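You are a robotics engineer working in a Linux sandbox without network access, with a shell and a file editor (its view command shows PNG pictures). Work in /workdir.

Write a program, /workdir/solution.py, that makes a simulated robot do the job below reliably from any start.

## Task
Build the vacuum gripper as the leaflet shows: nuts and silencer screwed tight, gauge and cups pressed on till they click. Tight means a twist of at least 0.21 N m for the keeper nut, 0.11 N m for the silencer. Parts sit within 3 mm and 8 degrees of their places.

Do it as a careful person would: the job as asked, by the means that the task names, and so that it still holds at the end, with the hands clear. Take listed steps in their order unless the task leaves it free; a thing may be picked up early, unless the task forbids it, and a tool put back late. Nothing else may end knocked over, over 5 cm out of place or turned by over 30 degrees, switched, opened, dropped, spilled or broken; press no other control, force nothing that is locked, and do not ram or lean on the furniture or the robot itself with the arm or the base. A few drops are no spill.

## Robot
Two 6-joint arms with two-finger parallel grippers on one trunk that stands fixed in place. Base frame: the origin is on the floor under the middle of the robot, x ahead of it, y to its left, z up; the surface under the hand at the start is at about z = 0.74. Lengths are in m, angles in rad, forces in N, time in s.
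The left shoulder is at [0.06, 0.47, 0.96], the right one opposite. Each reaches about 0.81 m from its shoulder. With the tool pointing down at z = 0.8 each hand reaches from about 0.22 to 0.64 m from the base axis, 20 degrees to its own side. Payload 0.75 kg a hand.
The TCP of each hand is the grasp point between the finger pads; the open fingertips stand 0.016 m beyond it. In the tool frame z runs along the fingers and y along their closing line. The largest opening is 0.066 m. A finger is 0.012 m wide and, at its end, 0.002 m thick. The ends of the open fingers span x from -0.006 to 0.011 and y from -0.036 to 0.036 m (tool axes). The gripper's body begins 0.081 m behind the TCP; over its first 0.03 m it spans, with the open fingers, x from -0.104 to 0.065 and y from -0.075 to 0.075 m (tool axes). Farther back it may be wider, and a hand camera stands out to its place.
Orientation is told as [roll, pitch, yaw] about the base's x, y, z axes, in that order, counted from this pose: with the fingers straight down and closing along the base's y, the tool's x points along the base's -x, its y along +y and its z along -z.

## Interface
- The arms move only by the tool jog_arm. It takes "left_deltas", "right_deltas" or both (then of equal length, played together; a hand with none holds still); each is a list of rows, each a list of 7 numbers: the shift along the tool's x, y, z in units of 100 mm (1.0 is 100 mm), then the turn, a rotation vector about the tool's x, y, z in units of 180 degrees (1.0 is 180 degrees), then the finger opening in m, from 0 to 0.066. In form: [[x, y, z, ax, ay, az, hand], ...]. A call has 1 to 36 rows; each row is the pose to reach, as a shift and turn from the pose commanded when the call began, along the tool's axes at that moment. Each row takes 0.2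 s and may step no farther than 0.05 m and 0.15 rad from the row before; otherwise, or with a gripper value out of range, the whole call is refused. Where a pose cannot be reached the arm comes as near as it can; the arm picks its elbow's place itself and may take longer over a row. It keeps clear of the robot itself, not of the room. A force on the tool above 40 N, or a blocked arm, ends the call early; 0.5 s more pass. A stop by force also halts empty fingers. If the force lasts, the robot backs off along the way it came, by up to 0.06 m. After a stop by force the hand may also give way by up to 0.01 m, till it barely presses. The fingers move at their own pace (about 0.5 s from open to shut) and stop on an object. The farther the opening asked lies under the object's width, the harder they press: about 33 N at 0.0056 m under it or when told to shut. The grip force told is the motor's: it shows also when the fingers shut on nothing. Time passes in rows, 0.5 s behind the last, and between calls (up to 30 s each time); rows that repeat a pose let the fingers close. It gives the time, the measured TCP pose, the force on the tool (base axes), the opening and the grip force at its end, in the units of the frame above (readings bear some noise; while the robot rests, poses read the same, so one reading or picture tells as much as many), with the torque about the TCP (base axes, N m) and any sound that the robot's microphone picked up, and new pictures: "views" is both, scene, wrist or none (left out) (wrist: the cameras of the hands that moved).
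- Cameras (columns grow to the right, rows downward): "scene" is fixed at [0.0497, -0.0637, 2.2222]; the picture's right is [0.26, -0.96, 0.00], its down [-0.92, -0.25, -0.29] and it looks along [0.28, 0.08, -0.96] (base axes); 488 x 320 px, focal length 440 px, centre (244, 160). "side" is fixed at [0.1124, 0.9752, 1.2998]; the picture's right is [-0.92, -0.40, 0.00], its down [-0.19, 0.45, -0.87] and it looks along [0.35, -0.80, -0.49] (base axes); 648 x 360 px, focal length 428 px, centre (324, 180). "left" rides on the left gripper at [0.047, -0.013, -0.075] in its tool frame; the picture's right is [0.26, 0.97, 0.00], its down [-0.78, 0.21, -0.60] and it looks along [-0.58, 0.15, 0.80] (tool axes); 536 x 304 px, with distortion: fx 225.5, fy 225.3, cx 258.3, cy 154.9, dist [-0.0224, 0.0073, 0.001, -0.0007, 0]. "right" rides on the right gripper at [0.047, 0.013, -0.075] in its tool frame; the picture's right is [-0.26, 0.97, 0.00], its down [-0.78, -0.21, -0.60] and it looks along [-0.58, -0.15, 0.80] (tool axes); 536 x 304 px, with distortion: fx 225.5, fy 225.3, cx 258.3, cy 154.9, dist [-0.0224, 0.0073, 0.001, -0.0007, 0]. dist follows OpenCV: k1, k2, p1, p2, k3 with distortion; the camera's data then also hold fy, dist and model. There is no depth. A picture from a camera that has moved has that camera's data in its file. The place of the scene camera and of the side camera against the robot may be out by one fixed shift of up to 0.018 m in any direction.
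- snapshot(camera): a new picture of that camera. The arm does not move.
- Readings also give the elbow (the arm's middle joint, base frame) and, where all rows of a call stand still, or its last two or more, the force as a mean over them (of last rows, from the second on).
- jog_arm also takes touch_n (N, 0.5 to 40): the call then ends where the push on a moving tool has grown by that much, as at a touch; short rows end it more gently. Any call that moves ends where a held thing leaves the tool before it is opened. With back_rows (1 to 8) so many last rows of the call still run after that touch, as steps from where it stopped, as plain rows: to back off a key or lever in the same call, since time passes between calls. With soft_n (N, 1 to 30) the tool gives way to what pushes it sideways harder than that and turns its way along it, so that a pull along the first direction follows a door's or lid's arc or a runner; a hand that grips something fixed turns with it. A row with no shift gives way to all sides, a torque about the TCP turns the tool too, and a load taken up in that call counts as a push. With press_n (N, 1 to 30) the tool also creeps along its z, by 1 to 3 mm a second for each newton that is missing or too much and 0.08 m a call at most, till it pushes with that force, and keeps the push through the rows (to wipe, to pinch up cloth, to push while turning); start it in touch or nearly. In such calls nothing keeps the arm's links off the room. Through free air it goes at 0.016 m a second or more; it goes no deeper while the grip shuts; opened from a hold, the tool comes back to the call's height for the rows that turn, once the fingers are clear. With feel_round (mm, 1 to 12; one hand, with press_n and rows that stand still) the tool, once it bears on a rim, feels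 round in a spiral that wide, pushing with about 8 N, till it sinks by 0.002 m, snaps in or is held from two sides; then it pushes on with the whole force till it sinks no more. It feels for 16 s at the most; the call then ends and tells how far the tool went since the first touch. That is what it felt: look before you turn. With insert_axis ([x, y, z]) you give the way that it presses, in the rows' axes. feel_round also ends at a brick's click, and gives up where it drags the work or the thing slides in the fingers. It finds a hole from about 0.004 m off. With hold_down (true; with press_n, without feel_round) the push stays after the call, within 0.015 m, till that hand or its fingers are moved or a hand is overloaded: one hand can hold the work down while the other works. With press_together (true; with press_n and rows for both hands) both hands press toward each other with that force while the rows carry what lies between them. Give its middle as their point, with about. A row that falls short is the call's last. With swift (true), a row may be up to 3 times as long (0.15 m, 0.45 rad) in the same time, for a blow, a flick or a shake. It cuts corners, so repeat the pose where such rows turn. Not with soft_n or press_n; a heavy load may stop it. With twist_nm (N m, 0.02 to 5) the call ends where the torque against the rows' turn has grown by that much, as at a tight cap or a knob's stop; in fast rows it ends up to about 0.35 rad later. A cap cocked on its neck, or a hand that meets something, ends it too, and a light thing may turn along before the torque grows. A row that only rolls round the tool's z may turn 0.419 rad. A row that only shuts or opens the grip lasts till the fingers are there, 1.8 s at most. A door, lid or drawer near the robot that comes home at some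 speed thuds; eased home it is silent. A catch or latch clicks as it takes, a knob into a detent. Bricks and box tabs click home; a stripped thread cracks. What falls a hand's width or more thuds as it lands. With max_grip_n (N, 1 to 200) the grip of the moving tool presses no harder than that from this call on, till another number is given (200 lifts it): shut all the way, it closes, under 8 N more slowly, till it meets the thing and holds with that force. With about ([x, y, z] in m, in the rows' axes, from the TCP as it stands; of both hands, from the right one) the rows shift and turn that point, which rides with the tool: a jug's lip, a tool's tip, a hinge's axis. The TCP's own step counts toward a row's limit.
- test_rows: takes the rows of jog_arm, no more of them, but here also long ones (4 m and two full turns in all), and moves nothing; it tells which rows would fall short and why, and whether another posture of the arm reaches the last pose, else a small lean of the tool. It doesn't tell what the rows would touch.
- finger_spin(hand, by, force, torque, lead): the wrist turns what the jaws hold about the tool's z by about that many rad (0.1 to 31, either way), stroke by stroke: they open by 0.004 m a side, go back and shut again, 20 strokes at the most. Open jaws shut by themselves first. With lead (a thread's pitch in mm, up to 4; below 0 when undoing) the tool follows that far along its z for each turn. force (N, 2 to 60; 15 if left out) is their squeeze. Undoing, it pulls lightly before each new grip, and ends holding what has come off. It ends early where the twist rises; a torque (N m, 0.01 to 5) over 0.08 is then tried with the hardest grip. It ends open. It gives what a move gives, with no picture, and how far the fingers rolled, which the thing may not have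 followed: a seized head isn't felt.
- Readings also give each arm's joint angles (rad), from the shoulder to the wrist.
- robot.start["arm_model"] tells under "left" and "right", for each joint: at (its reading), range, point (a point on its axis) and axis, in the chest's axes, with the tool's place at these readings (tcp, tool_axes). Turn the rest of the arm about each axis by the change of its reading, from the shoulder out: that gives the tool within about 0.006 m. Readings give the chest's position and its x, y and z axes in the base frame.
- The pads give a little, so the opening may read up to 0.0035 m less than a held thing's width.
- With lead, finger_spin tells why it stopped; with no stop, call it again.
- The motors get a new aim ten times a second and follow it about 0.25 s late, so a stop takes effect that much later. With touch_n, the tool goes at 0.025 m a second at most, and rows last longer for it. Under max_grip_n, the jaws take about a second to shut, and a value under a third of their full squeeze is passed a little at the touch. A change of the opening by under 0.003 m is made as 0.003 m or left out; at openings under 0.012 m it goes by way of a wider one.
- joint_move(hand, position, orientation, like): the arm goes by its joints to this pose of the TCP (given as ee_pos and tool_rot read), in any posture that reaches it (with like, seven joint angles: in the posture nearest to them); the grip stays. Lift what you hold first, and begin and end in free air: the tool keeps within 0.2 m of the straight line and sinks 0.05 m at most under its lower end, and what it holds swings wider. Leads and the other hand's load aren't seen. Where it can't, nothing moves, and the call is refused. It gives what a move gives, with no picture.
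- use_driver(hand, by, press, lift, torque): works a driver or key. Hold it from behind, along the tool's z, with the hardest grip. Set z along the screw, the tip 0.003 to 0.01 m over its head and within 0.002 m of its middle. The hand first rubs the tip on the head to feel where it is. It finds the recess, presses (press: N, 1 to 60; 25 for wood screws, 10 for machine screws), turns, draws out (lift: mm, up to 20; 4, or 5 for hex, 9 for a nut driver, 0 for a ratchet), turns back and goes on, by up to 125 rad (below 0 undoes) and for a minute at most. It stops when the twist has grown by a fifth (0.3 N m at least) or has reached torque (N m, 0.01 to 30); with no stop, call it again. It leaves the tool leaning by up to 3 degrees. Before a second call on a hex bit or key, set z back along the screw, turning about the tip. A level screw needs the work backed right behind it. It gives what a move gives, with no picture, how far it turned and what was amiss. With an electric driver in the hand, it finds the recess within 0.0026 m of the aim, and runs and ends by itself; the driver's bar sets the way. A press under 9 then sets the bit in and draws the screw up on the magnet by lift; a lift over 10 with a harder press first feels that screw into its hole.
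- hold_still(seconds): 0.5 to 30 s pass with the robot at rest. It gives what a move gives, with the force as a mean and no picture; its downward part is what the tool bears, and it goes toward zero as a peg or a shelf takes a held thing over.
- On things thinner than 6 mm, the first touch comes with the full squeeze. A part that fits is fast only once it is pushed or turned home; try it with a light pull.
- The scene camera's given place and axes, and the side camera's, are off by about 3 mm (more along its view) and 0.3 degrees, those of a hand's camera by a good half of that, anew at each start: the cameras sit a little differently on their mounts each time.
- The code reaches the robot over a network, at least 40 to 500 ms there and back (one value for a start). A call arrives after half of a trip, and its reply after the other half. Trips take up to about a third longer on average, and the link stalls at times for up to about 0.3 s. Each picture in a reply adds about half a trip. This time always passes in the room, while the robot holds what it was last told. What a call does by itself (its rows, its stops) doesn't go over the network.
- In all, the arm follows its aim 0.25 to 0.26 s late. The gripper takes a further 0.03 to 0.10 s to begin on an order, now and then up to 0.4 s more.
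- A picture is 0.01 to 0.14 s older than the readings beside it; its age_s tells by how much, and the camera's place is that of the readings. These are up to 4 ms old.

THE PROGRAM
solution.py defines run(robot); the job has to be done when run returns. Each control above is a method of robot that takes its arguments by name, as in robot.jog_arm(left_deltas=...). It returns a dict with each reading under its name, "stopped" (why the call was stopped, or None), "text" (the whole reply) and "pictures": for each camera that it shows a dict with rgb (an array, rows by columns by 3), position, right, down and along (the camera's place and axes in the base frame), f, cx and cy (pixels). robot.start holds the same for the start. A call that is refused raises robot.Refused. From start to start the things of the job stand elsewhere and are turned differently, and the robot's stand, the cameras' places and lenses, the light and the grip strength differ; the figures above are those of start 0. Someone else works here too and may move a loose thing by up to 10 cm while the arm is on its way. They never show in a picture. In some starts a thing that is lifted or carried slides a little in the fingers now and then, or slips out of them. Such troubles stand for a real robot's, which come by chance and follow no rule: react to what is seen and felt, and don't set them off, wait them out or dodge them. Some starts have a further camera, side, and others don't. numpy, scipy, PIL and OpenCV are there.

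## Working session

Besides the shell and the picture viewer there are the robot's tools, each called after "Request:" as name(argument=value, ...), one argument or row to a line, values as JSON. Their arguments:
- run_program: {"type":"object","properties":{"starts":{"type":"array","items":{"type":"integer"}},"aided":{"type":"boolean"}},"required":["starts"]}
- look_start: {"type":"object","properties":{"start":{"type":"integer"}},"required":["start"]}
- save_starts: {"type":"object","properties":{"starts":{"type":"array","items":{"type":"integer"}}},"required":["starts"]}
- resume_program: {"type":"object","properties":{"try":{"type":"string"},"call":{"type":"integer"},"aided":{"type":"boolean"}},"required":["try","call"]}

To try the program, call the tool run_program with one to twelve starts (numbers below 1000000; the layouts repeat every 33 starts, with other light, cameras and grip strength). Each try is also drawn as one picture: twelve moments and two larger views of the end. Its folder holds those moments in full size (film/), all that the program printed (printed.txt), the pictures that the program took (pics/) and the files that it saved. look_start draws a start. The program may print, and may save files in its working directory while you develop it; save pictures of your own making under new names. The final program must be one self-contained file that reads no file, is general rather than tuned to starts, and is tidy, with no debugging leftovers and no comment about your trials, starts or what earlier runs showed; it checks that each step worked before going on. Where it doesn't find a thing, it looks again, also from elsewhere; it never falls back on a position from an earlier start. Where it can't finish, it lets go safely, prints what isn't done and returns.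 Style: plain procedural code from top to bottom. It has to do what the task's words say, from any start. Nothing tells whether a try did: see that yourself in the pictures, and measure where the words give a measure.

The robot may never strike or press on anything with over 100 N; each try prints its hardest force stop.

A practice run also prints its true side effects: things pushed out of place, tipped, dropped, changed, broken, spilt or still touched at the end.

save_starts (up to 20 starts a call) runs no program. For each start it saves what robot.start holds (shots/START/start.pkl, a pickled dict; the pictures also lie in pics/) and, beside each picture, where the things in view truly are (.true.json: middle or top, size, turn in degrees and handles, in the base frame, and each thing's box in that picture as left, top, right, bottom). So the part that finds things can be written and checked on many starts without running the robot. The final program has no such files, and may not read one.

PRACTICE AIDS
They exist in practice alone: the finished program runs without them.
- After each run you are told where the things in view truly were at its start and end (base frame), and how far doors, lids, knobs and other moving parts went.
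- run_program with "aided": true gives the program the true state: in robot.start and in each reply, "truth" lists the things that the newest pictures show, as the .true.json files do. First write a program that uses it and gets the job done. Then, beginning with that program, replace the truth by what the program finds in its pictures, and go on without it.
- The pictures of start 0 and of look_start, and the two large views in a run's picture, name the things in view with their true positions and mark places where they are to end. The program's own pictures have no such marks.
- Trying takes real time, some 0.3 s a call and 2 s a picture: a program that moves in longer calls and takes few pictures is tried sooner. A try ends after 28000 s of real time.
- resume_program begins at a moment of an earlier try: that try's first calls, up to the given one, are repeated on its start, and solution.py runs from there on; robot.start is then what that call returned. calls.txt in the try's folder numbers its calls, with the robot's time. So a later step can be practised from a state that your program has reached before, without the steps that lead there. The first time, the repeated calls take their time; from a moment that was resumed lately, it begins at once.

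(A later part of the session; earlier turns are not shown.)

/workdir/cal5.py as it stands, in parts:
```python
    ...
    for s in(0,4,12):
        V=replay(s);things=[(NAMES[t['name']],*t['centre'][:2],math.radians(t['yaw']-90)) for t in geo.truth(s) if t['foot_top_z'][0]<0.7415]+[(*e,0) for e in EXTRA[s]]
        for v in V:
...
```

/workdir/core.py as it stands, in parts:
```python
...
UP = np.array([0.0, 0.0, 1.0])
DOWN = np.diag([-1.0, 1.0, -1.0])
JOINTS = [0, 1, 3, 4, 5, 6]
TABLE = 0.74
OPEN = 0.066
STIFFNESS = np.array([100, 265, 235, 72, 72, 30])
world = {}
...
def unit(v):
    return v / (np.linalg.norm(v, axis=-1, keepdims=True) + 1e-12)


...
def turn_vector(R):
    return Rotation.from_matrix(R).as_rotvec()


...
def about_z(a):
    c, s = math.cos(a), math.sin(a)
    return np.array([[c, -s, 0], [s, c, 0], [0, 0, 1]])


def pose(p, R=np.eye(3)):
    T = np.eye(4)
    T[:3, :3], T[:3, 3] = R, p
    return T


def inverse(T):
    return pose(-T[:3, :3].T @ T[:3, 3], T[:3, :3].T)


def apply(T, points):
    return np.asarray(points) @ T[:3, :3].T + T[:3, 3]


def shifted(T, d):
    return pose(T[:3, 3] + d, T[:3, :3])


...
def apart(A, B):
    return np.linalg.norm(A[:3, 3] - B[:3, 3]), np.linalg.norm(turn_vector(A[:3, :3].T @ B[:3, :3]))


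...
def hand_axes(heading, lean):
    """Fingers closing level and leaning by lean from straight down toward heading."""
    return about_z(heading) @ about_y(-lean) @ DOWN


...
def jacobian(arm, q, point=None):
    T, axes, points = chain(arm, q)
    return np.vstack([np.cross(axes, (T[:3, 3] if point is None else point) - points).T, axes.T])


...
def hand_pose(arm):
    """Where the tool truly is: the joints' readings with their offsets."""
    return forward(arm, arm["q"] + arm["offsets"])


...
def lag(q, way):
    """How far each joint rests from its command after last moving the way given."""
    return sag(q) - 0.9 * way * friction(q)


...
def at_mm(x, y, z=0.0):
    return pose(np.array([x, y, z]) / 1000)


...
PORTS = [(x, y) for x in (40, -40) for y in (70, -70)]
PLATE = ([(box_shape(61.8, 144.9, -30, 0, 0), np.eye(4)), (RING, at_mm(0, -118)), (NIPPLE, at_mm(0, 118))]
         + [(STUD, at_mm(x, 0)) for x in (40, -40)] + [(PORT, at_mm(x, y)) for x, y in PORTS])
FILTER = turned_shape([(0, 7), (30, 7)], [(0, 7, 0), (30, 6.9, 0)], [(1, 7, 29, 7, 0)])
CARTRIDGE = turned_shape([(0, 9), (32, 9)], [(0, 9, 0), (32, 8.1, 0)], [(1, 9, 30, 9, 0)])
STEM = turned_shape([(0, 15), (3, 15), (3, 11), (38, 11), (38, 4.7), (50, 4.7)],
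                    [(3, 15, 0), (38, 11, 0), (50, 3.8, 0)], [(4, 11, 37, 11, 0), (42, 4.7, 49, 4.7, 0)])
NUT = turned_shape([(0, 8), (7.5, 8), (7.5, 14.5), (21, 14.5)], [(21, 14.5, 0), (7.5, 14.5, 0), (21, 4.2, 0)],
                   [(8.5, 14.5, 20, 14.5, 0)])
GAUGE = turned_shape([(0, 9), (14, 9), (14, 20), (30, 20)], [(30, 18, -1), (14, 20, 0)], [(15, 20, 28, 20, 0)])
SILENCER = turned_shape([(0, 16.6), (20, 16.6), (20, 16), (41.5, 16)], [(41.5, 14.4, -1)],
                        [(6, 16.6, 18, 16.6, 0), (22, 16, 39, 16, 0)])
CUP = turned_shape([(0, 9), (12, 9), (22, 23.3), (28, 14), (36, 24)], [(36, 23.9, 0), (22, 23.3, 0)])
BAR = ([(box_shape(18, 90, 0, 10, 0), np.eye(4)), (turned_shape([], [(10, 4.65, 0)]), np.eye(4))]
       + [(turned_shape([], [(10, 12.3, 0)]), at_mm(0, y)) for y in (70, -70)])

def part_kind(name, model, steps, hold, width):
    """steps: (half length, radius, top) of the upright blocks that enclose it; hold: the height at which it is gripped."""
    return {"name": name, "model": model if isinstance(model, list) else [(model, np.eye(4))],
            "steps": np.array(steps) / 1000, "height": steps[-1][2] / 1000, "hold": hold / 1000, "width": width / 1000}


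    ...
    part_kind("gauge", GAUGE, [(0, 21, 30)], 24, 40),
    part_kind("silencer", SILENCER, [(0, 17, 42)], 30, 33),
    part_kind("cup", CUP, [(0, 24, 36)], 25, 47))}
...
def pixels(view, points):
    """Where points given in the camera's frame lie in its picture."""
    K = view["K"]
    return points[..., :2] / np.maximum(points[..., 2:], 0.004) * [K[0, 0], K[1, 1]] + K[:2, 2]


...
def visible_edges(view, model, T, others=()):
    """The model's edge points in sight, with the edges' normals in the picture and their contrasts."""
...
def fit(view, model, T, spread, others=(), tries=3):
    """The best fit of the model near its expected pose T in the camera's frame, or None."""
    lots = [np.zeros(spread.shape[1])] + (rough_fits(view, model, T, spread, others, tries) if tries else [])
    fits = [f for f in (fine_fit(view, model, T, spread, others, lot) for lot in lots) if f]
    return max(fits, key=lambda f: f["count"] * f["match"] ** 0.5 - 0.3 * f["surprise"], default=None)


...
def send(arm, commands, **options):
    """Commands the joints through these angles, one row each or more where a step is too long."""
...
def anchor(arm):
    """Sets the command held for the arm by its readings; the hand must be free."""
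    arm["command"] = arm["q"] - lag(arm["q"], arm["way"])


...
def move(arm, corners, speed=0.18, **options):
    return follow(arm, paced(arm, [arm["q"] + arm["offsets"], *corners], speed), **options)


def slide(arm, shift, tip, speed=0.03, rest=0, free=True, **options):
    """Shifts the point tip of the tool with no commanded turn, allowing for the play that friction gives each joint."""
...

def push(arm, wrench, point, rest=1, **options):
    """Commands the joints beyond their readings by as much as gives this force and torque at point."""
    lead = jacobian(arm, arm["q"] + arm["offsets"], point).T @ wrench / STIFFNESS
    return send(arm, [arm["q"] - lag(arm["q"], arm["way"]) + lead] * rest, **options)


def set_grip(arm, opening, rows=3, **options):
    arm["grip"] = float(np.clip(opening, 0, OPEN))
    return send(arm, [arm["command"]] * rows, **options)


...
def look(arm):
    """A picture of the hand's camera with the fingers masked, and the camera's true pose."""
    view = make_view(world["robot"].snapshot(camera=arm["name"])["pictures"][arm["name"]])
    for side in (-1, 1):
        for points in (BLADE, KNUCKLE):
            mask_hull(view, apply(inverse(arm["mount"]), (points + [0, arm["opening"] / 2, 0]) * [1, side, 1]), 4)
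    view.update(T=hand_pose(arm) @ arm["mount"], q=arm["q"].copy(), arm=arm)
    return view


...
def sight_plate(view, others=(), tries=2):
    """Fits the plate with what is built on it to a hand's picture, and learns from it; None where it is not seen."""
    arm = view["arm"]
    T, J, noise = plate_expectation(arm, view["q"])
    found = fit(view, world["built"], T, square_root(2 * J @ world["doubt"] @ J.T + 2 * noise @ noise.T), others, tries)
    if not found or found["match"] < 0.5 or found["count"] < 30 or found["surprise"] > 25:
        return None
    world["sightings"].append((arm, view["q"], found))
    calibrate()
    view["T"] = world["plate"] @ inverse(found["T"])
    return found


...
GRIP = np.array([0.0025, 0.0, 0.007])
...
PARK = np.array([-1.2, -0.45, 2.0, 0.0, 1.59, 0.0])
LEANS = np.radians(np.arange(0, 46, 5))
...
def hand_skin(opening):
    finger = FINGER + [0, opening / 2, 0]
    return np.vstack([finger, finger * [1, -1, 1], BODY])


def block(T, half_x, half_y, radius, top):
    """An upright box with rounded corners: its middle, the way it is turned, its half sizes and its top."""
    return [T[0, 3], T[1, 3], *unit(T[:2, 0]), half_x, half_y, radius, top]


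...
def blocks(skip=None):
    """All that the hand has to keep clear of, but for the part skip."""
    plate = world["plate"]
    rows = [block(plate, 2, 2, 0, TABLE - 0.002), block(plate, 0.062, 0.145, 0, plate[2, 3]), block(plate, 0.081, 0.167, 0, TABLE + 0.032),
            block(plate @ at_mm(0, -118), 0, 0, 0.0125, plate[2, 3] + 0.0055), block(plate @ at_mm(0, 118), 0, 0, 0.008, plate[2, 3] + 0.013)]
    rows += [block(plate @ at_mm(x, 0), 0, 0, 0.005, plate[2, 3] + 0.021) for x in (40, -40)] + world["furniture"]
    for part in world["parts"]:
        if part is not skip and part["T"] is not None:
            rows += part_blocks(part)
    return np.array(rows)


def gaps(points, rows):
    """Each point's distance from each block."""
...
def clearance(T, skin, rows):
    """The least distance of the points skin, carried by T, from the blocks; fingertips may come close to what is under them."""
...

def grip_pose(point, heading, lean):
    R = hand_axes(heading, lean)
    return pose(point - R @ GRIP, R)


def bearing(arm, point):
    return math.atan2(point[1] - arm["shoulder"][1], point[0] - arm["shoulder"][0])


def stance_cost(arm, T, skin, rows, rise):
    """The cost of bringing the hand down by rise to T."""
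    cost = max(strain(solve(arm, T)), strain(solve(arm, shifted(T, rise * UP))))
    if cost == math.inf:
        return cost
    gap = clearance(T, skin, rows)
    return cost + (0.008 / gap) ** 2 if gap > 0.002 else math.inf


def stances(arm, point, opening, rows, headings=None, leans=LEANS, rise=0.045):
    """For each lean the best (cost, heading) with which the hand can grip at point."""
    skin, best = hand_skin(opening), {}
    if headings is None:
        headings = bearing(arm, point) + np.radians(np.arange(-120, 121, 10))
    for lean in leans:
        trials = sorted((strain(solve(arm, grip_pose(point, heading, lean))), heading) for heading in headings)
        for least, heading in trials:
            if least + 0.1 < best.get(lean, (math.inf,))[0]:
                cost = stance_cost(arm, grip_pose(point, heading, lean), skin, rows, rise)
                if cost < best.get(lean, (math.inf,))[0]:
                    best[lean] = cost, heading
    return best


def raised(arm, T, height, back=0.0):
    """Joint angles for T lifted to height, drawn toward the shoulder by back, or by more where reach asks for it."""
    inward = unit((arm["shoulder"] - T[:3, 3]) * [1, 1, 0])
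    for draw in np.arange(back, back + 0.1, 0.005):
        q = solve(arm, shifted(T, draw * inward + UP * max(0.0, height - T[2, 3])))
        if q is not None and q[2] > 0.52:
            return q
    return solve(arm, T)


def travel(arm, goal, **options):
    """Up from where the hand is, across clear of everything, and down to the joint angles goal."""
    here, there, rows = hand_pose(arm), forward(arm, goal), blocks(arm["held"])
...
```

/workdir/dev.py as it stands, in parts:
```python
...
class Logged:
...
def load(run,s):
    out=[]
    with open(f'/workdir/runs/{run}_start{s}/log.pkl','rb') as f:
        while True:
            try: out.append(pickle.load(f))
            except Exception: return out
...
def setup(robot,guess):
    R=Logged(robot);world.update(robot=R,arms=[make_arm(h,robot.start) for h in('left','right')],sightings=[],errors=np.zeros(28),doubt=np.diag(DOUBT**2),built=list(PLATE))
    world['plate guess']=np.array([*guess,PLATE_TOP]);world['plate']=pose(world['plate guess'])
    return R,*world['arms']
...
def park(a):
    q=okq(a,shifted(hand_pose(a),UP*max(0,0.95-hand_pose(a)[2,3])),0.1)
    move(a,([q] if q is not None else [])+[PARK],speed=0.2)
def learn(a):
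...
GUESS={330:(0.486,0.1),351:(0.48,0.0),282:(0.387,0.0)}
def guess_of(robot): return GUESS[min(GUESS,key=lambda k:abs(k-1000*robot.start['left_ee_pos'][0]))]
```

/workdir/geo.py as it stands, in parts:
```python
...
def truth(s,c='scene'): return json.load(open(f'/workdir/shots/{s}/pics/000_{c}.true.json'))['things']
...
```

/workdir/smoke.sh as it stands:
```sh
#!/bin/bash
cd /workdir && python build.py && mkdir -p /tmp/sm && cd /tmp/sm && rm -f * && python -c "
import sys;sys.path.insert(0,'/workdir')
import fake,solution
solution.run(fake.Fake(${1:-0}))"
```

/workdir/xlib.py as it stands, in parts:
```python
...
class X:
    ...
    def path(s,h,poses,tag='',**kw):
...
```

View /workdir/v/a.png

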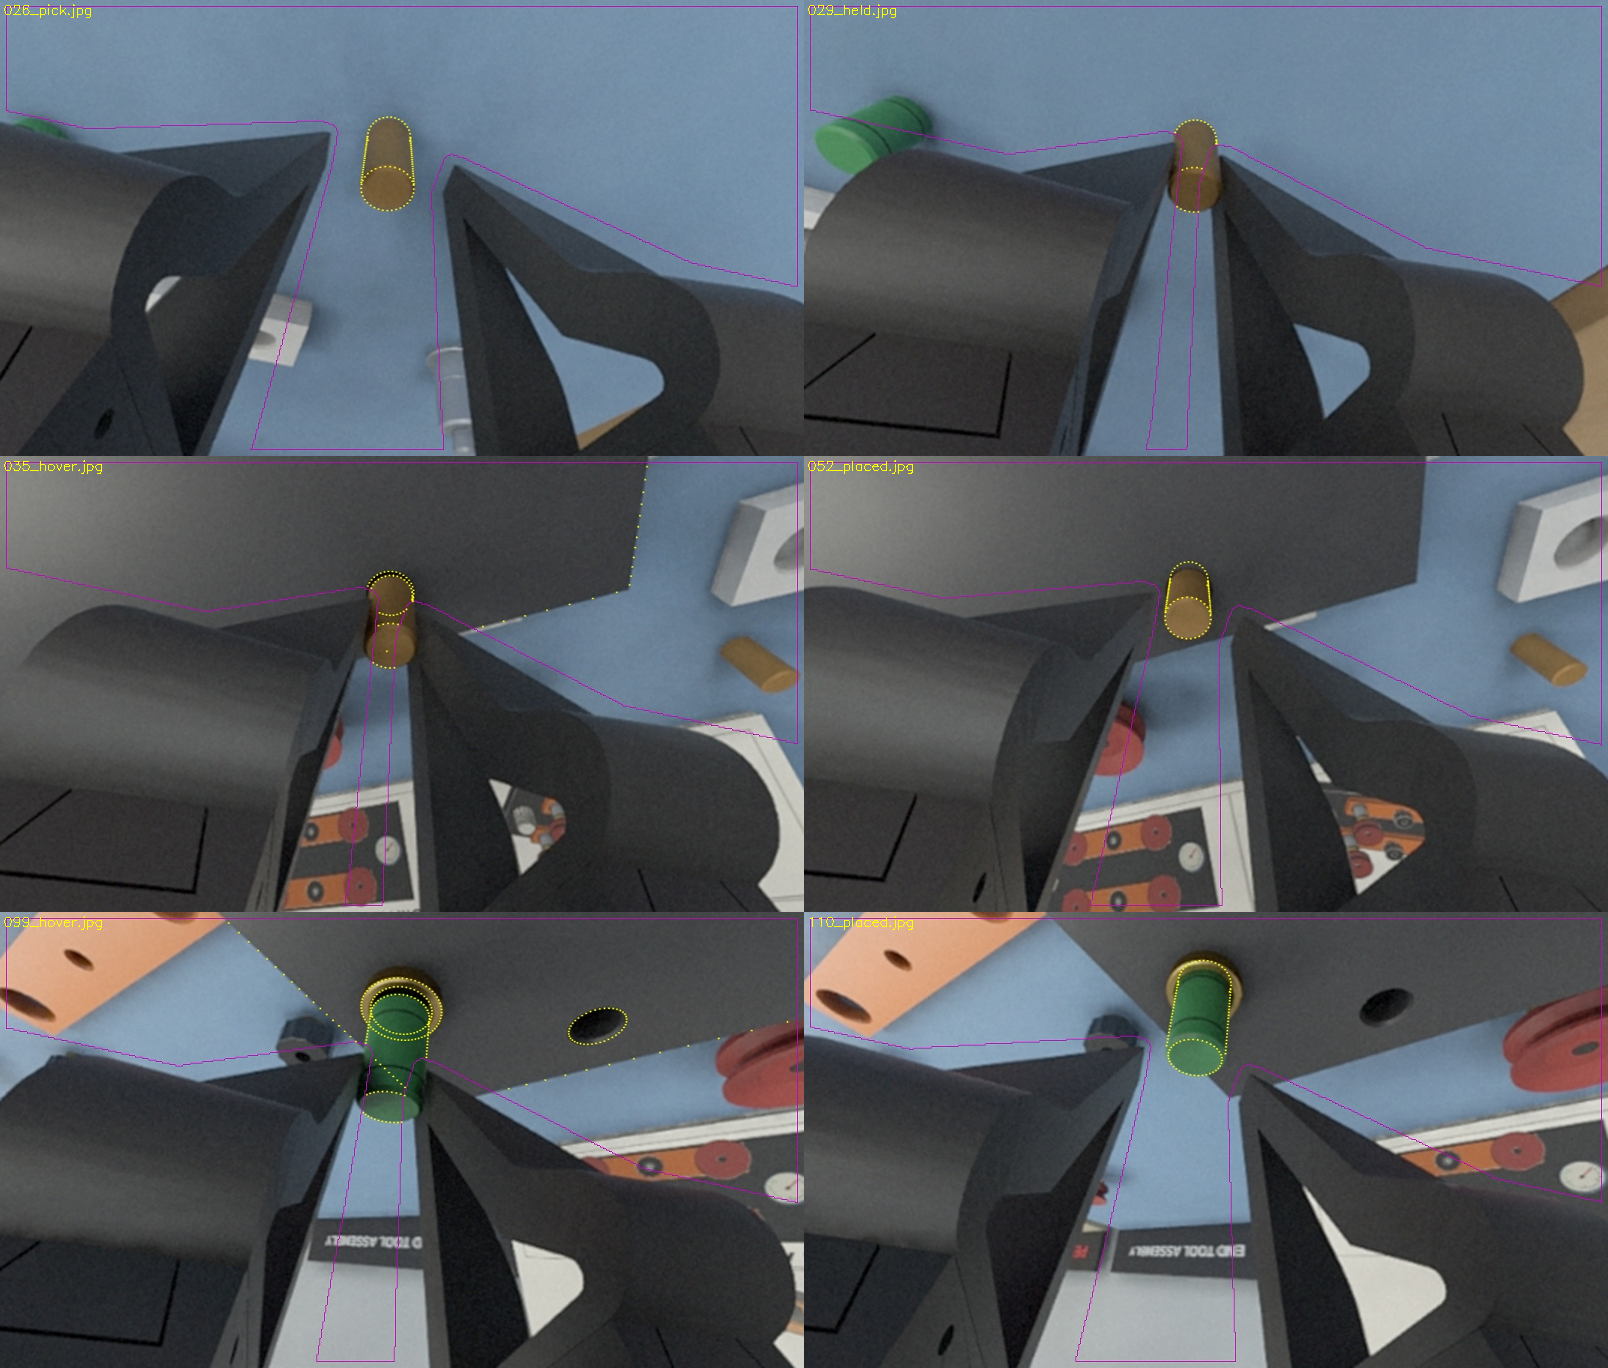

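```bash
cd /workdir && python - <<'E'
s=open('src/f_plan.py').read()
a=s.index('def grip_pose(');b=s.index('def raised(')
s=s[:a]+'''def bearing(arm, point):
    return math.atan2(point[1] - arm["shoulder"][1], point[0] - arm["shoulder"][0])


def grips_of(kind, leans=LEANS):
    """The ways in which a part can lie in the hand, as (cost, pose in the tool's frame)."""
    grips = []
    for along in (0.0, -0.02, -0.038) if kind["name"] == "bar" else (0.0,):
        for lean in leans:
            R = hand_axes(math.pi / 2, lean)
            grips.append((lean ** 2 - 25 * along, inverse(pose([0, along, kind["hold"]] - R @ GRIP, R))))
    return grips


def alike(arm, kind, T):
    """The frames that give the same part as T does, with their x level."""
    if kind["name"] == "bar":
        return [T, T @ pose(np.zeros(3), about_z(math.pi))]
    if abs(T[2, 2]) > 0.9:
        upright = np.eye(3) if T[2, 2] > 0 else DOWN
        return [pose(T[:3, 3], about_z(bearing(arm, T[:3, 3]) + a) @ upright) for a in np.radians(np.arange(-210, 31, 10))]
    x = unit(np.cross(UP, T[:3, 2]))
    return [pose(T[:3, 3], np.column_stack([s * x, np.cross(T[:3, 2], s * x), T[:3, 2]])) for s in (1, -1)]


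def stance_cost(arm, T, skin, rows, rise):
    """The cost of bringing the hand down by rise to T."""
    cost = max(strain(solve(arm, T)), strain(solve(arm, shifted(T, rise * UP))))
    gap = clearance(T, skin, rows) if cost < math.inf else 0
    return cost + (0.008 / gap) ** 2 if gap > 0.002 else math.inf


def stances(arm, kind, T, grips, margin, rows, wanted=None, rise=0.05):
    """For each grip that can hold a part at T, by its number, the least cost and the part's frame that goes with it."""
    skin, frames, best = hand_skin(min(OPEN, kind["width"] + margin)), alike(arm, kind, T), {}
    if np.linalg.norm(T[:2, 3] - arm["shoulder"][:2]) > 0.8:
        return best
    for number in range(len(grips)) if wanted is None else wanted:
        tools = [frame @ inverse(grips[number][1]) for frame in frames]
        for least, k in sorted((strain(solve(arm, tool)), k) for k, tool in enumerate(tools) if tool[2, 2] < -0.5):
            if least + 0.1 < best.get(number, (math.inf,))[0]:
                cost = stance_cost(arm, tools[k], skin, rows, rise)
                if cost < best.get(number, (math.inf,))[0]:
                    best[number] = cost, frames[k]
    return best


def best_carry(arm, grips, gets, puts):
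    """The cheapest way to take a part by one of gets and set it down by one of puts."""
    carries = [{"cost": grips[n][0] + gets[n][0] + puts[n][0], "arm": arm, "grip": grips[n][1], "from": gets[n][1], "to": puts[n][1]}
               for n in gets if n in puts]
    return min(carries, key=lambda carry: carry["cost"], default={"cost": math.inf})


def free_spots(part, arms, count):
    """Places on the table, well apart, where the part can stand free and these arms reach it."""
    x, y = np.meshgrid(np.arange(world["table edge"] + 0.04, 0.68, 0.02), np.arange(-0.5, 0.51, 0.02))
    points = np.column_stack([x.ravel(), y.ravel(), np.full(x.size, TABLE + 0.003)])
    half, radius, _ = part["kind"]["steps"].max(0)
    rows, spots = blocks(part)[1:], []
    far = np.max([np.linalg.norm(points[:, :2] - arm["shoulder"][:2], axis=1) for arm in arms], 0)
    for yaw in np.radians([0, 25, -25, 50, -50, 90] if half else [0]):
        way = half * about_z(yaw)[:, 1]
        room = np.min([gaps(points + s * way, rows).min(1) for s in np.linspace(-1, 1, 7 if half else 1)], 0) - radius
        room = np.minimum(room, points[:, 0] - abs(way[0]) - radius - world["table edge"] + 0.01)
        cost = 0.04 / np.maximum(room, 1e-4) + 25 * np.maximum(0, far - 0.57) + 2 * abs(far - 0.45)
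        spots += [(cost[k], pose(points[k] - 0.003 * UP, about_z(yaw))) for k in np.flatnonzero((room > 0.012) & (far < 0.75))]
    chosen = []
    for _, T in sorted(spots, key=lambda spot: spot[0]):
        if len(chosen) < count and all(np.linalg.norm(T[:3, 3] - S[:3, 3]) > 0.045 or abs(T[1, 0] - S[1, 0]) > 0.1 for S in chosen):
            chosen.append(T)
    return chosen


def plan_part(kind, seat):
    """The loose part of this kind that is best brought to seat, and its first carry: to the seat, or to a place on the way."""
    grips, arms = grips_of(kind), world["arms"]
    puts = [stances(arm, kind, seat, grips, 0.008, blocks(), rise=kind["entry"] + 0.025) for arm in arms]
    plans, loose = [], [part for part in world["parts"] if part["kind"] is kind and not part["built"]]
    gets = [[stances(arm, kind, part["T"], grips, 0.02, blocks(part)) for arm in arms] for part in loose]
    for part, own in zip(loose, gets):
        for arm, get, put in zip(arms, own, puts):
            carry = best_carry(arm, grips, get, put)
            plans.append((carry["cost"], part, dict(carry, final=True)))
    if min(plan[0] for plan in plans) > 3.0:
        least = lambda options: min((cost + grips[n][0] for n, (cost, _) in options.items()), default=math.inf)
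        pairs = [(least(get) + least(put), k, i, j) for k, own in enumerate(gets) for i, get in enumerate(own) for j, put in enumerate(puts)]
        for cost, k, i, j in sorted(pairs)[:2]:
            part, rows = loose[k], blocks(loose[k])
            for spot in free_spots(part, [arms[i], arms[j]], 24 if kind["name"] == "bar" else 8) if cost < math.inf else ():
                second = best_carry(arms[j], grips, stances(arms[j], kind, spot, grips, 0.02, rows, puts[j]), puts[j])
                if second["cost"] < math.inf:
                    first = best_carry(arms[i], grips, gets[k][i], stances(arms[i], kind, spot, grips, 0.012, rows, gets[k][i]))
                    plans.append((first["cost"] + second["cost"] + 1.0, part, dict(first, final=False)))
    cost, part, carry = min(plans, key=lambda plan: plan[0])
    return (part, carry) if cost < math.inf else (None, None)


'''+s[b:]
open('src/f_plan.py','w').write(s)

s=open('src/b_shapes.py').read()
a=s.index('def part_kind(')
s=s[:a]+'''def part_kind(name, model, steps, hold, width, seat, entry):
    """steps: (half length, radius, top) of the upright blocks that enclose it; hold: the height at which it is gripped;
    seat: the height of its foot over the plate when it is home; entry: how far above that it first meets its mate."""
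    return {"name": name, "model": model if isinstance(model, list) else [(model, np.eye(4))], "steps": np.array(steps) / 1000,
            "height": steps[-1][2] / 1000, "hold": hold / 1000, "width": width / 1000, "seat": seat, "entry": entry / 1000}


KINDS = {kind["name"]: kind for kind in (
    part_kind("filter", FILTER, [(0, 7, 30)], 26, 14, -12, 12),
    part_kind("cartridge", CARTRIDGE, [(0, 9, 32)], 28, 18, -8, 13.5),
    part_kind("stem", STEM, [(0, 15, 3), (0, 11, 38), (0, 6, 50)], 29, 22, 0, 20),
    part_kind("bar", BAR, [(75, 21, 10)], 10, 36, 3, 35),
    part_kind("nut", NUT, [(0, 15, 21)], 16, 29, 13, 8),
    part_kind("gauge", GAUGE, [(0, 21, 30)], 24, 40, 3, 10),
    part_kind("silencer", SILENCER, [(0, 17, 42)], 30, 33, 0, 26),
    part_kind("cup", CUP, [(0, 24, 36)], 25, 47, 38, 12))}
'''
open('src/b_shapes.py','w').write(s)

s=open('src/d_motion.py').read()
a=s.index('def push(');b=s.index('def set_grip(')
s=s[:a]+'''def loaded(arm, T, wrench, point):
    """The command under which the tool, held at T, bears with this force and torque at point."""
    q = solve(arm, T)
    if q is None:
        return arm["command"]
    return q - arm["offsets"] - lag(q, arm["way"]) + jacobian(arm, q, point).T @ wrench / STIFFNESS


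'''+s[b:]
open('src/d_motion.py','w').write(s)
s=open('src/e_calibrate.py').read()
s=s.replace("[1, side, 1]), 4)","[1, side, 1]), 3)").replace('found["count"] < 30','found["count"] < 20')
open('src/e_calibrate.py','w').write(s)
E
cat > src/g_handle.py <<'E'
# --------------------------------------------------------- taking and placing

def bodies(view, skip=None):
    """The plate and the parts near the camera, which may hide things from it."""
    back = inverse(view["T"])
    near = [part for part in world["parts"] if part["T"] is not None and part is not skip
            and np.linalg.norm(part["T"][:3, 3] - view["T"][:3, 3]) < 0.25]
    return [(PLATE[0][0], back @ world["plate"])] + [(shape, back @ part["T"] @ local) for part in near for shape, local in part["kind"]["model"]]


def spread_in(R, shifts, turns):
    """Ways in which a body may be off along and about the axes R."""
    spread = np.zeros((6, 6))
    spread[:3, :3], spread[3:, 3:] = R * shifts, R * turns
    return spread[:, np.concatenate([shifts, turns]) > 0]


def sight_part(view, part, doubt):
    """Fits a loose part to a picture near its expected place; gives the fit, with its place under 'place', or None."""
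    yaw = 10 * doubt if part["kind"]["name"] == "bar" else 0
    spread = spread_in(view["T"][:3, :3].T, [doubt, doubt, 0.0015], [0.003, 0.003, yaw])
    found = fit(view, part["kind"]["model"], inverse(view["T"]) @ part["T"], spread, bodies(view, part), 4)
    if found:
        found["place"] = view["T"] @ found["T"]
        show(view, [(part["kind"]["model"], found["T"])], "part")  # dev
    return found


def sight_held(view):
    """Fits the held part to the picture, first as it was gripped and then as if it had slid, and notes how it lies."""
    arm = view["arm"]
    back, kind = inverse(arm["mount"]), arm["held"]["kind"]
    T, fits = back @ arm["in hand"], []
    for shift, angle, tries in ((0.0007, 0.005, 0), (0.0025, 0.06, 3)):
        spread = spread_in(back[:3, :3], [shift, 0.0008, shift], [0.004, angle, 0.004])
        spread[:3] += np.cross(spread[3:].T, T[:3, 3] - apply(back, GRIP)).T
        fits.append(fit(view, kind["model"], T, spread, (), tries))
    firm, slid = fits
    found = slid if slid and (not firm or slid["match"] > firm["match"] + 0.12) else firm
    say("  held", fs(firm), "|", fs(slid), "SLID" * (found is slid), found and change(arm["in hand"], arm["mount"] @ found["T"]), slid and change(arm["in hand"], arm["mount"] @ slid["T"]))  # dev
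    if found and found["match"] > 0.45:
        arm["in hand"] = arm["mount"] @ found["T"]
        return found
    return None


def steer(arm, T, tip, slack):
    """Brings the tool's point tip to its place under T, and turns the tool only where it is off by more than slack."""
    here = hand_pose(arm)
    if apart(here, T)[1] > slack and solve(arm, T) is not None:
        return move(arm, [solve(arm, T)], 0.06)
    return slide(arm, apply(T, tip) - apply(here, tip), tip, rest=1)


def make_way(arm):
    for other in world["arms"]:
        if other is not arm and abs(other["q"] - PARK).max() > 0.2:
            travel(other, PARK)


def take(part, carry):
    """Grips a loose part as planned and lifts it."""
    arm, kind, back = carry["arm"], part["kind"], inverse(carry["grip"])
    make_way(arm)
    part["T"], arm["grip"] = carry["from"], min(OPEN, kind["width"] + 0.02)
    travel(arm, solve(arm, shifted(part["T"] @ back, 0.045 * UP)))
    rise, doubt = 0.045, max(0.006, part["doubt"])
    for _ in range(6):
        found = sight_part(look(arm), part, doubt)
        if found and found["match"] > 0.3:
            part["T"], doubt = found["place"], 0.001
        goal = part["T"] @ back
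        miss = apply(goal, GRIP) - apply(hand_pose(arm), GRIP)
        say("take", kind["name"], fs(found), "miss", mm(miss), "turn", mm(apart(hand_pose(arm), goal)[1], 0))  # dev
        if np.linalg.norm(miss) < 0.0013:
            break
        if rise < 0.04 or apart(hand_pose(arm), goal)[1] < 0.05:
            rise = 0.018 if rise > 0.04 else 0.0
        steer(arm, shifted(goal, rise * UP), GRIP, 0.05 if rise > 0.04 else 1)
    set_grip(arm, 0)
    say("closed", mm(arm["opening"]))  # dev
    lies = inverse(hand_pose(arm)) @ part["T"]
    lies[1, 3] = 0
    arm["held"], arm["in hand"], part["T"] = part, lies, None
    slide(arm, 0.03 * UP, GRIP, 0.06)
    sight_held(look(arm))


def held_pose(arm):
    return hand_pose(arm) @ arm["in hand"]


def matched(kind, seat, T):
    """The frame of a part in seat that lies nearest to T."""
    if kind["name"] == "bar":
        return seat
    return pose(seat[:3, 3], about_z(math.atan2(T[1, 0], T[0, 0])))


def let_go(arm, T, margin):
    """Opens the hand on the part at T and rises from it."""
    part, arm["held"] = arm["held"], None
    part["T"] = T
    set_grip(arm, part["kind"]["width"] + margin)
    anchor(arm)
    slide(arm, 0.03 * UP, GRIP, 0.06)


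def set_down(carry):
    """Stands the held part on the table."""
    arm = carry["arm"]
    travel(arm, solve(arm, shifted(carry["to"], 0.02 * UP) @ inverse(arm["in hand"])))
    sight_held(look(arm))
    foot = arm["in hand"][:3, 3]
    slide(arm, carry["to"][:3, 3] + 0.004 * UP - held_pose(arm)[:3, 3], foot)
    slide(arm, (TABLE - 0.003 - held_pose(arm)[2, 3]) * UP, foot, 0.015, rest=1, free=False)
    say("set down", mm(held_pose(arm)[:3, 3]), *forces(arm))  # dev
    part, T = arm["held"], held_pose(arm)
    let_go(arm, pose([*T[:2, 3], TABLE], about_z(math.atan2(T[1, 0], T[0, 0]))), 0.012)
    found = sight_part(look(arm), part, 0.002)
    say("stands", fs(found))  # dev


def offer(arm, seat):
    """Looks at the held part and the plate; gives the part's pose and the pose that it is to have."""
    view, kind = look(arm), arm["held"]["kind"]
    sight_held(view)
    T = inverse(arm["mount"]) @ arm["in hand"]
    local = inverse(world["plate"]) @ seat
    found = sight_plate(view, [(shape, T @ place) for shape, place in kind["model"]] + bodies(view)[1:])
    show(view, [(kind["model"], T)] + ([(world["built"], found["T"])] if found else []), "offer")  # dev
    seat = held_pose(arm) @ inverse(view["T"] @ T) @ world["plate"] @ local
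    T = held_pose(arm)
    goal = pose(seat[:3, 3], seat[:3, :3] @ (np.eye(3) if kind["name"] == "bar" else about_z(math.atan2(*(seat[:3, :3].T @ T[:3, 0])[1::-1]))))
    say("offer", fs(found), "miss", mm(goal[:3, 3] - T[:3, 3]), "turn", mm(turn_vector(goal[:3, :3] @ T[:3, :3].T), 0), truth_of(kind["name"], T[:3, 3]))  # dev
    return T, goal


def line_up(carry):
    """Brings the held part to just above where it enters its seat; gives the tool's pose for the part when home."""
    arm, kind = carry["arm"], carry["arm"]["held"]["kind"]
    local, slack = inverse(world["plate"]) @ carry["to"], 0.012 if kind["name"] == "bar" else 0.035
    rise = 0.028 if kind["name"] == "bar" else 0.018
    travel(arm, solve(arm, shifted(carry["to"], (kind["entry"] + rise) * UP) @ inverse(arm["in hand"])))
    for k in range(9):
        T, goal = offer(arm, world["plate"] @ local)
        if rise < 0.004 and np.linalg.norm((goal - T)[:2, 3]) < 0.0005:
            break
        turning = rise > 0.01 and k < 3 and apart(T, goal)[1] > slack
        if not turning:
            rise = 0.008 if rise > 0.01 else 0.003
        steer(arm, shifted(goal, (kind["entry"] + rise) * UP) @ inverse(arm["in hand"]), arm["in hand"][:3, 3], 0 if turning else 1)
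    return shifted(hand_pose(arm), (goal - T)[:3, 3])


def height_over(arm, home):
    return apply(hand_pose(arm), GRIP)[2] - apply(home, GRIP)[2]


def press(arm, home, force, **options):
    """Bears straight down on the line through the tool's pose home."""
    arm["way"] = np.array([0, 1.0, 0, 0, 0, 0])
    T = shifted(home, (height_over(arm, home) - 0.002) * UP)
    command = loaded(arm, T, np.array([0, 0, -force, 0, 0, 0]), apply(T, GRIP))
    return send(arm, [(arm["command"] + command) / 2, command, command, command], **options)
E
cat > build.py <<'E'
import glob,sys
def build(dst='/workdir/core.py'):
    s='\n\n'.join(open(f).read().rstrip('\n')+'\n' for f in sorted(glob.glob('/workdir/src/*.py')))
    if dst.endswith('core.py'): s+='\n\n'+open('/workdir/hooks.py').read()
    else: s=''.join(l for l in s.splitlines(True) if not l.rstrip().endswith('# dev'))
    open(dst,'w').write(s)
if __name__=='__main__': build(*sys.argv[1:])
E
cat > hooks.py <<'E'
# development hooks
NAMES={'bronze filter':'filter','cup stem':'stem','keeper bar':'bar','ejector cartridge':'cartridge','bellows cup':'cup','keeper nut':'nut'}
LOG=[];SHOW=[True]
def say(*a):
    if not LOG: LOG.append(open('notes.txt','w'))
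    print('%4.0f #%d'%(world['reply']['time_s'] if 'reply' in world else 0,getattr(world.get('robot'),'n',0)),*a,file=LOG[0]);LOG[0].flush()
def mm(v,d=1): return str(np.round(np.asarray(v)*1000,d).tolist()).replace(', ',' ').replace('.0 ',' ').replace('.0]',']')
def fs(f): return 'none' if not f else 'm%.2f n%.0f s%.0f'%(f['match'],f['count'],f['surprise'])
def change(A,B): return mm(B[:3,3]-A[:3,3])+mm(turn_vector(B[:3,:3]@A[:3,:3].T),0)
def draw(view,items,scale=2,others=(),gamma=0.7):
    im=(255*(view['rgb'].clip(0,255)/255)**gamma).astype(np.uint8)[...,::-1]
    im=cv2.resize(im,None,fx=scale,fy=scale,interpolation=cv2.INTER_CUBIC)
    for model,T in items:
        for u,v in (pixels(view,visible_edges(view,model,T,others)[0])+0.5)*scale-0.5:
            cv2.circle(im,(int(round(u*16)),int(round(v*16))),10,(0,255,255),-1,cv2.LINE_AA,4)
    return im
def show(view,items,name):
    if SHOW[0]: cv2.imwrite('%04d_%s.jpg'%(world['robot'].n,name),draw(view,items),[1,80])
def truth_of(name,p):
    r=getattr(world['robot'],'last',{});T=[t for t in r.get('truth') or [] if NAMES.get(t['name'],t['name'].split()[-1])==name]
    if not T: return ''
    t=min(T,key=lambda t:np.linalg.norm(np.array(t['centre'][:2])-p[:2]));return 'TRUE %s foot %s tilt %s yaw %s'%(mm(t['centre'][:2]),mm(t['foot_top_z'][0]),t['tilt'],t['yaw'])
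def forces(arm):
    r=world['reply'];n=arm['name'];return 'F',np.round(r.get(n+'_mean force') or r[n+'_force'],0).tolist(),'M',r[n+'_ft_torque'],'op',mm(arm['opening']),r['stopped'] or '',*[l for l in r['text'].split('\n') if any(w in l.lower() for w in('sound','click','crack','thud','heard','reach'))]
E
cat > exp.py <<'E'
"""experiments with aided coarse positions"""
from dev import *
EXTRA={0:[('gauge',0.607,0.19),('silencer',0.357,0.175),('nut',0.585,-0.215)],4:[('gauge',0.375,0.425),('silencer',0.625,0.362)],12:[('gauge',0.35,0.305),('silencer',0.35,0.222),('nut',0.53,-0.172)]}
def which(robot): return {330:0,351:4,282:12}[min(GUESS,key=lambda k:abs(k-1000*robot.start['left_ee_pos'][0]))]
def begin(robot,s=None):
    import geo
    s=which(robot) if s is None else s
    R,L,Rt=setup(robot,{0:(0.486,0.1),4:(0.48,0.0),12:(0.387,0.0)}[s]);world['parts']=[];world['furniture']=[];world['s']=s
    for t in geo.truth(s): world['parts'].append(dict(kind=KINDS[NAMES[t['name']]],T=pose([*t['centre'][:2],t['foot_top_z'][0]],about_z(math.radians(t['yaw']-90))),doubt=0.003,built=False))
    for k,x,y in EXTRA[s]: world['parts'].append(dict(kind=KINDS[k],T=pose([x,y,TABLE]),doubt=0.006,built=False))
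    p=world['plate'][:3,3];world['table edge']=max(0.2,p[0]-0.24)
    world['furniture']=[block(pose(p+[0.08,0.305,0]),0.025,0.10,0,TABLE+0.025),block(pose([0.0,0,0]),0.17,0.6,0,0.83)]+[block(pose(p+[0.2+0.2+0.025*k,0.04,0]),0.2,0.25,0,TABLE+0.045*(k+1)) for k in range(7)]
    return R,L,Rt
def placed(arm,part):
    v=look(arm);f=sight_plate(v,bodies(v)[1:]);S=spread_in(v['T'][:3,:3].T,[0.001,0.001,0.005],[0.02,0.02,0.01*(part['kind']['name']=='bar')])
    g=fit(v,part['kind']['model'],inverse(v['T'])@part['T'],S,bodies(v,part),4)
    if g:
        show(v,[(part['kind']['model'],g['T'])],'placed');W=inverse(world['plate'])@v['T']@g['T'];say('PLACED',part['kind']['name'],fs(f),fs(g),mm(W[:3,3]),mm(W[:2,2],0),truth_of(part['kind']['name'],part['T'][:3,3]))
def fetch(name,xy):
    kind=KINDS[name]
    for _ in range(3):
        part,carry=plan_part(kind,world['plate']@at_mm(*xy,kind['seat']))
        if not part: say('NO PLAN',name,xy);return None,None
        arm=carry['arm'];G=carry['grip'];say('PLAN',name,xy,arm['name'],carry['final'],round(carry['cost'],2),'lean',round(math.degrees(math.acos(-G[2,2]))),'from',mm(carry['from'][:2,3],0),'to',mm(carry['to'][:2,3],0))
        take(part,carry)
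        if carry['final']: return part,carry
        set_down(carry)
    return None,None
def enter(arm,home,to=None):
    kind=arm['held']['kind'];to=kind['entry']-0.003 if to is None else to
    slide(arm,(to-height_over(arm,home))*UP,arm['in hand'][:3,3],0.02,rest=1,free=False);say('entered',mm(height_over(arm,home)),*forces(arm))
def ramp(arm,home,F,floor=-0.008):
    for f in F:
        press(arm,home,f);say('press',f,'h',mm(height_over(arm,home)),'d',change(shifted(home,height_over(arm,home)*UP),hand_pose(arm)),*forces(arm))
        if height_over(arm,home)<floor: break
def unload(arm,home): press(arm,shifted(home,0*UP),-4)
def done(arm,part,carry,margin=0.008):
    part['built']=True;part['doubt']=0;let_go(arm,carry['to'],margin);placed(arm,part)
def save(tag):
    w={k:v for k,v in world.items() if k not in('robot',)};pickle.dump(w,open('state_%s.pkl'%tag,'wb'));say('SAVED',tag)
def restore(robot,tag):
    import glob
    q=np.array(robot.start['left_joint angles'])[JOINTS],np.array(robot.start['right_joint angles'])[JOINTS]
    W=[pickle.load(open(f,'rb')) for f in glob.glob('/workdir/runs/%s_start*/state_%s.pkl'%tuple(tag.split('/')))]
    w=min(W,key=lambda w:sum(abs(a['q']-x).sum() for a,x in zip(w['arms'],q)));world.update(w);world['robot']=Logged(robot);world['built']=list(PLATE)
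    for p in world['parts']: p['kind']=KINDS[p['kind']['name']]
    return world['robot'],*world['arms']
E
cat > solution.py <<'E'
import sys;sys.path.insert(0,'/workdir')
from exp import *
def run(robot):
    R,L,Rt=begin(robot)
    park(Rt);learn(L);park(L);learn(Rt);say('cal',mm(world['plate'][:3,3]),[mm(a['offsets'],0) for a in world['arms']]);save('cal')
    for name,xy in [('cartridge',(0,-118))]+[('filter',p) for p in PORTS]+[('stem',p) for p in PORTS]+[('bar',(40,0)),('bar',(-40,0))]:
        part,carry=fetch(name,xy)
        if not part: continue
        arm=carry['arm'];home=line_up(carry);enter(arm,home)
        if name in('stem','bar'):
            enter(arm,home,part['kind']['entry']/2);enter(arm,home,0.0);ramp(arm,home,[0,5,10])
        else: ramp(arm,home,[0,4,8,12,16,20,24,28,28],-0.005)
        offer(arm,carry['to']);unload(arm,home);done(arm,part,carry)
    save('bars')
E
time ./smoke.sh 0; grep "PLAN" /tmp/sm/notes.txt
```

```text
  37 #19 PLAN cartridge (0, -118) left True 1.21 lean 30 from [497 405] to [486 -18]
  76 #44 PLAN filter (40, 70) left True 0.5 lean 5 from [456 509] to [526 170]
 107 #68 PLAN filter (40, -70) left True 0.93 lean 25 from [628 326] to [526 30]
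 136 #92 PLAN filter (-40, 70) left True 0.57 lean 0 from [464 302] to [446 170]
 166 #116 PLAN filter (-40, -70) left True 1.03 lean 10 from [332 140] to [446 30]
 197 #140 PLAN stem (40, 70) left True 0.32 lean 5 from [570 592] to [526 170]
 231 #167 PLAN stem (40, -70) left True 0.91 lean 25 from [319 80] to [526 30]
 262 #192 PLAN stem (-40, 70) left True 0.31 lean 0 from [392 415] to [446 170]
 294 #218 PLAN stem (-40, -70) left True 0.75 lean 15 from [276 515] to [446 30]
 326 #243 PLAN bar (40, 0) right False 1.1 lean 0 from [418 -158] to [286 -40]
 356 #260 PLAN bar (40, 0) left True 1.62 lean 20 from [286 -40] to [526 100]
 398 #286 PLAN bar (-40, 0) right False 1.13 lean 0 from [315 -249] to [326 0]
 428 #303 PLAN bar (-40, 0) left True 1.02 lean 0 from [326 0] to [446 100]
real	1m32.317s
user	1m10.647s
sys	0m4.373s
```

Request:
run_program(
  starts=[0,4,12],
  aided=true,
)

```text
start 0: the program ran to its end; ended at 696 s after 400 calls; force stops 0; side effects: none; picture: runs/013_start0/film.png
truly, at the start (base frame, m): bronze filter middle [0.628, 0.326, 0.755], turned 137.0 degrees; cup stem middle [0.276, 0.515, 0.765], turned -95.0 degrees; bronze filter middle [0.464, 0.302, 0.755], turned -126.0 degrees; cup stem middle [0.57, 0.592, 0.765], turned 141.0 degrees; bronze filter middle [0.332, 0.14, 0.755], turned -10.0 degrees; cup stem middle [0.392, 0.415, 0.765], turned -36.0 degrees; bronze filter middle [0.456, 0.509, 0.755], turned -3.0 degrees; cup stem middle [0.319, 0.08, 0.765], turned 104.0 degrees; keeper bar middle [0.418, -0.158, 0.745], turned 83.0 degrees; keeper bar middle [0.315, -0.249, 0.745], turned 85.0 degrees; ejector cartridge middle [0.497, 0.405, 0.756], turned 8.0 degrees; bellows cup middle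 [0.6, 0.092, 0.758], turned -62.0 degrees; bellows cup middle [0.667, -0.318, 0.758], turned 82.0 degrees; bellows cup middle [0.38, -0.397, 0.758], turned 1.0 degrees; bellows cup middle [0.527, -0.261, 0.758], turned -42.0 degrees; keeper nut middle [0.508, -0.102, 0.75], turned 4.0 degrees
truly, at the end (base frame, m): bronze filter middle [0.526, 0.03, 0.791], turned 83.0 degrees; cup stem middle [0.445, 0.029, 0.814], turned -45.0 degrees; bronze filter middle [0.445, 0.17, 0.788], turned -92.0 degrees; cup stem middle [0.525, 0.17, 0.811], turned 94.0 degrees; bronze filter middle [0.446, 0.029, 0.792], turned -107.0 degrees; cup stem middle [0.445, 0.169, 0.811], turned -67.0 degrees; bronze filter middle [0.525, 0.17, 0.788], turned -42.0 degrees; cup stem middle [0.526, 0.03, 0.814], turned 7.0 degrees; keeper bar middle [0.446, 0.099, 0.797], turned 90.0 degrees; keeper bar middle [0.525, 0.099, 0.796], turned 91.0 degrees; ejector cartridge middle [0.484, -0.016, 0.802], turned -126.0 degrees; bellows cup middle [0.6, 0.092, 0.758], turned -62.0 degrees; bellows cup middle [0.667, -0.318, 0.758], turned 82.0 degrees; bellows cup middle [0.38, -0.397, 0.758], turned 1.0 degrees; bellows cup middle [0.527, -0.261, 0.758], turned -42.0 degrees; keeper nut middle [0.508, -0.102, 0.75], turned 4.0 degrees

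start 4: the program ran to its end; ended at 567 s after 375 calls; force stops 0; side effects: none; picture: runs/013_start4/film.png
truly, at the start (base frame, m): bronze filter middle [0.374, 0.07, 0.755], turned 49.0 degrees; cup stem middle [0.45, 0.368, 0.765], turned -172.0 degrees; bronze filter middle [0.486, 0.223, 0.755], turned -84.0 degrees; cup stem middle [0.51, 0.449, 0.765], turned -121.0 degrees; bronze filter middle [0.331, 0.186, 0.755], turned 26.0 degrees; cup stem middle [0.609, -0.005, 0.765], turned 114.0 degrees; bronze filter middle [0.282, 0.147, 0.755], turned 94.0 degrees; cup stem middle [0.293, 0.075, 0.765], turned -118.0 degrees; keeper bar middle [0.435, -0.431, 0.745], turned 116.0 degrees; keeper bar middle [0.339, -0.349, 0.745], turned 94.0 degrees; ejector cartridge middle [0.413, 0.233, 0.756], turned -60.0 degrees; bellows cup middle [0.494, -0.271, 0.758], turned 166.0 degrees; bellows cup middle [0.667, -0.378, 0.758], turned 129.0 degrees; bellows cup middle [0.603, -0.095, 0.758], turned 57.0 degrees; bellows cup middle [0.304, -0.101, 0.758], turned 1.0 degrees; keeper nut middle [0.587, -0.309, 0.75], turned 5.0 degrees
truly, at the end (base frame, m): bronze filter middle [0.445, -0.07, 0.788], turned -3.0 degrees; cup stem middle [0.445, 0.07, 0.811], turned 165.0 degrees; cup stem middle [0.45, 0.493, 0.765], turned -115.0 degrees; bronze filter middle [0.445, 0.07, 0.787], turned 31.0 degrees; cup stem middle [0.609, -0.005, 0.765], turned 114.0 degrees; bronze filter middle [0.524, -0.071, 0.793], turned 74.0 degrees; cup stem middle [0.525, 0.071, 0.813], turned -54.0 degrees; keeper bar middle [0.439, -0.435, 0.745], turned 114.0 degrees; keeper bar middle [0.445, 0.001, 0.793], turned -90.0 degrees; ejector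 cartridge middle [0.484, -0.116, 0.801], turned 41.0 degrees; bellows cup middle [0.494, -0.271, 0.758], turned 166.0 degrees; bellows cup middle [0.667, -0.378, 0.758], turned 129.0 degrees; bellows cup middle [0.603, -0.095, 0.758], turned 57.0 degrees; bellows cup middle [0.304, -0.101, 0.758], turned 1.0 degrees; keeper nut middle [0.587, -0.309, 0.75], turned 5.0 degrees; keeper nut middle [0.555, -0.432, 0.75], turned 141.0 degrees

start 12: the program ran to its end; ended at 516 s after 316 calls; force stops 1, the hardest at 40 N; side effects: none; picture: runs/013_start12/film.png
truly, at the start (base frame, m): bronze filter middle [0.505, 0.286, 0.755], turned -66.0 degrees; cup stem middle [0.285, 0.245, 0.765], turned -120.0 degrees; bronze filter middle [0.461, 0.391, 0.759], turned 18.0 degrees; cup stem middle [0.495, 0.019, 0.765], turned -77.0 degrees; bronze filter middle [0.524, 0.107, 0.755], turned -83.0 degrees; cup stem middle [0.196, 0.121, 0.765], turned 62.0 degrees; bronze filter middle [0.546, 0.498, 0.755], turned -67.0 degrees; cup stem middle [0.599, 0.266, 0.765], turned 73.0 degrees; keeper bar middle [0.368, -0.307, 0.745], turned 75.0 degrees; keeper bar middle [0.218, -0.239, 0.745], turned -99.0 degrees; ejector cartridge middle [0.194, 0.185, 0.756], turned -25.0 degrees; bellows cup middle [0.535, -0.395, 0.758], turned 112.0 degrees; bellows cup middle [0.451, -0.274, 0.758], turned -175.0 degrees; bellows cup middle [0.22, -0.032, 0.758], turned 87.0 degrees; bellows cup middle [0.446, -0.524, 0.758], turned -9.0 degrees; keeper nut middle [0.512, -0.098, 0.75], turned 174.0 degrees
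truly, at the end (base frame, m): bronze filter middle [0.345, 0.071, 0.791], turned -116.0 degrees; cup stem middle [0.425, 0.071, 0.811], turned -111.0 degrees; bronze filter middle [0.345, -0.069, 0.79], turned 16.0 degrees; cup stem middle [0.346, 0.071, 0.813], turned -128.0 degrees; bronze filter middle [0.425, -0.068, 0.791], turned -121.0 degrees; cup stem middle [0.439, -0.103, 0.798], turned -151.0 degrees; bronze filter middle [0.426, 0.071, 0.789], turned -120.0 degrees; cup stem middle [0.599, 0.266, 0.765], turned 73.0 degrees; keeper bar middle [0.426, 0.002, 0.808], turned -90.0 degrees; keeper bar middle [0.218, -0.239, 0.745], turned -99.0 degrees; ejector cartridge middle [0.385, -0.116, 0.801], turned 100.0 degrees; bellows cup middle [0.535, -0.395, 0.758], turned 112.0 degrees; bellows cup middle [0.451, -0.274, 0.758], turned -175.0 degrees; bellows cup middle [0.22, -0.032, 0.758], turned 87.0 degrees; bellows cup middle [0.446, -0.524, 0.758], turned -9.0 degrees; keeper nut middle [0.512, -0.098, 0.75], turned 174.0 degrees
```

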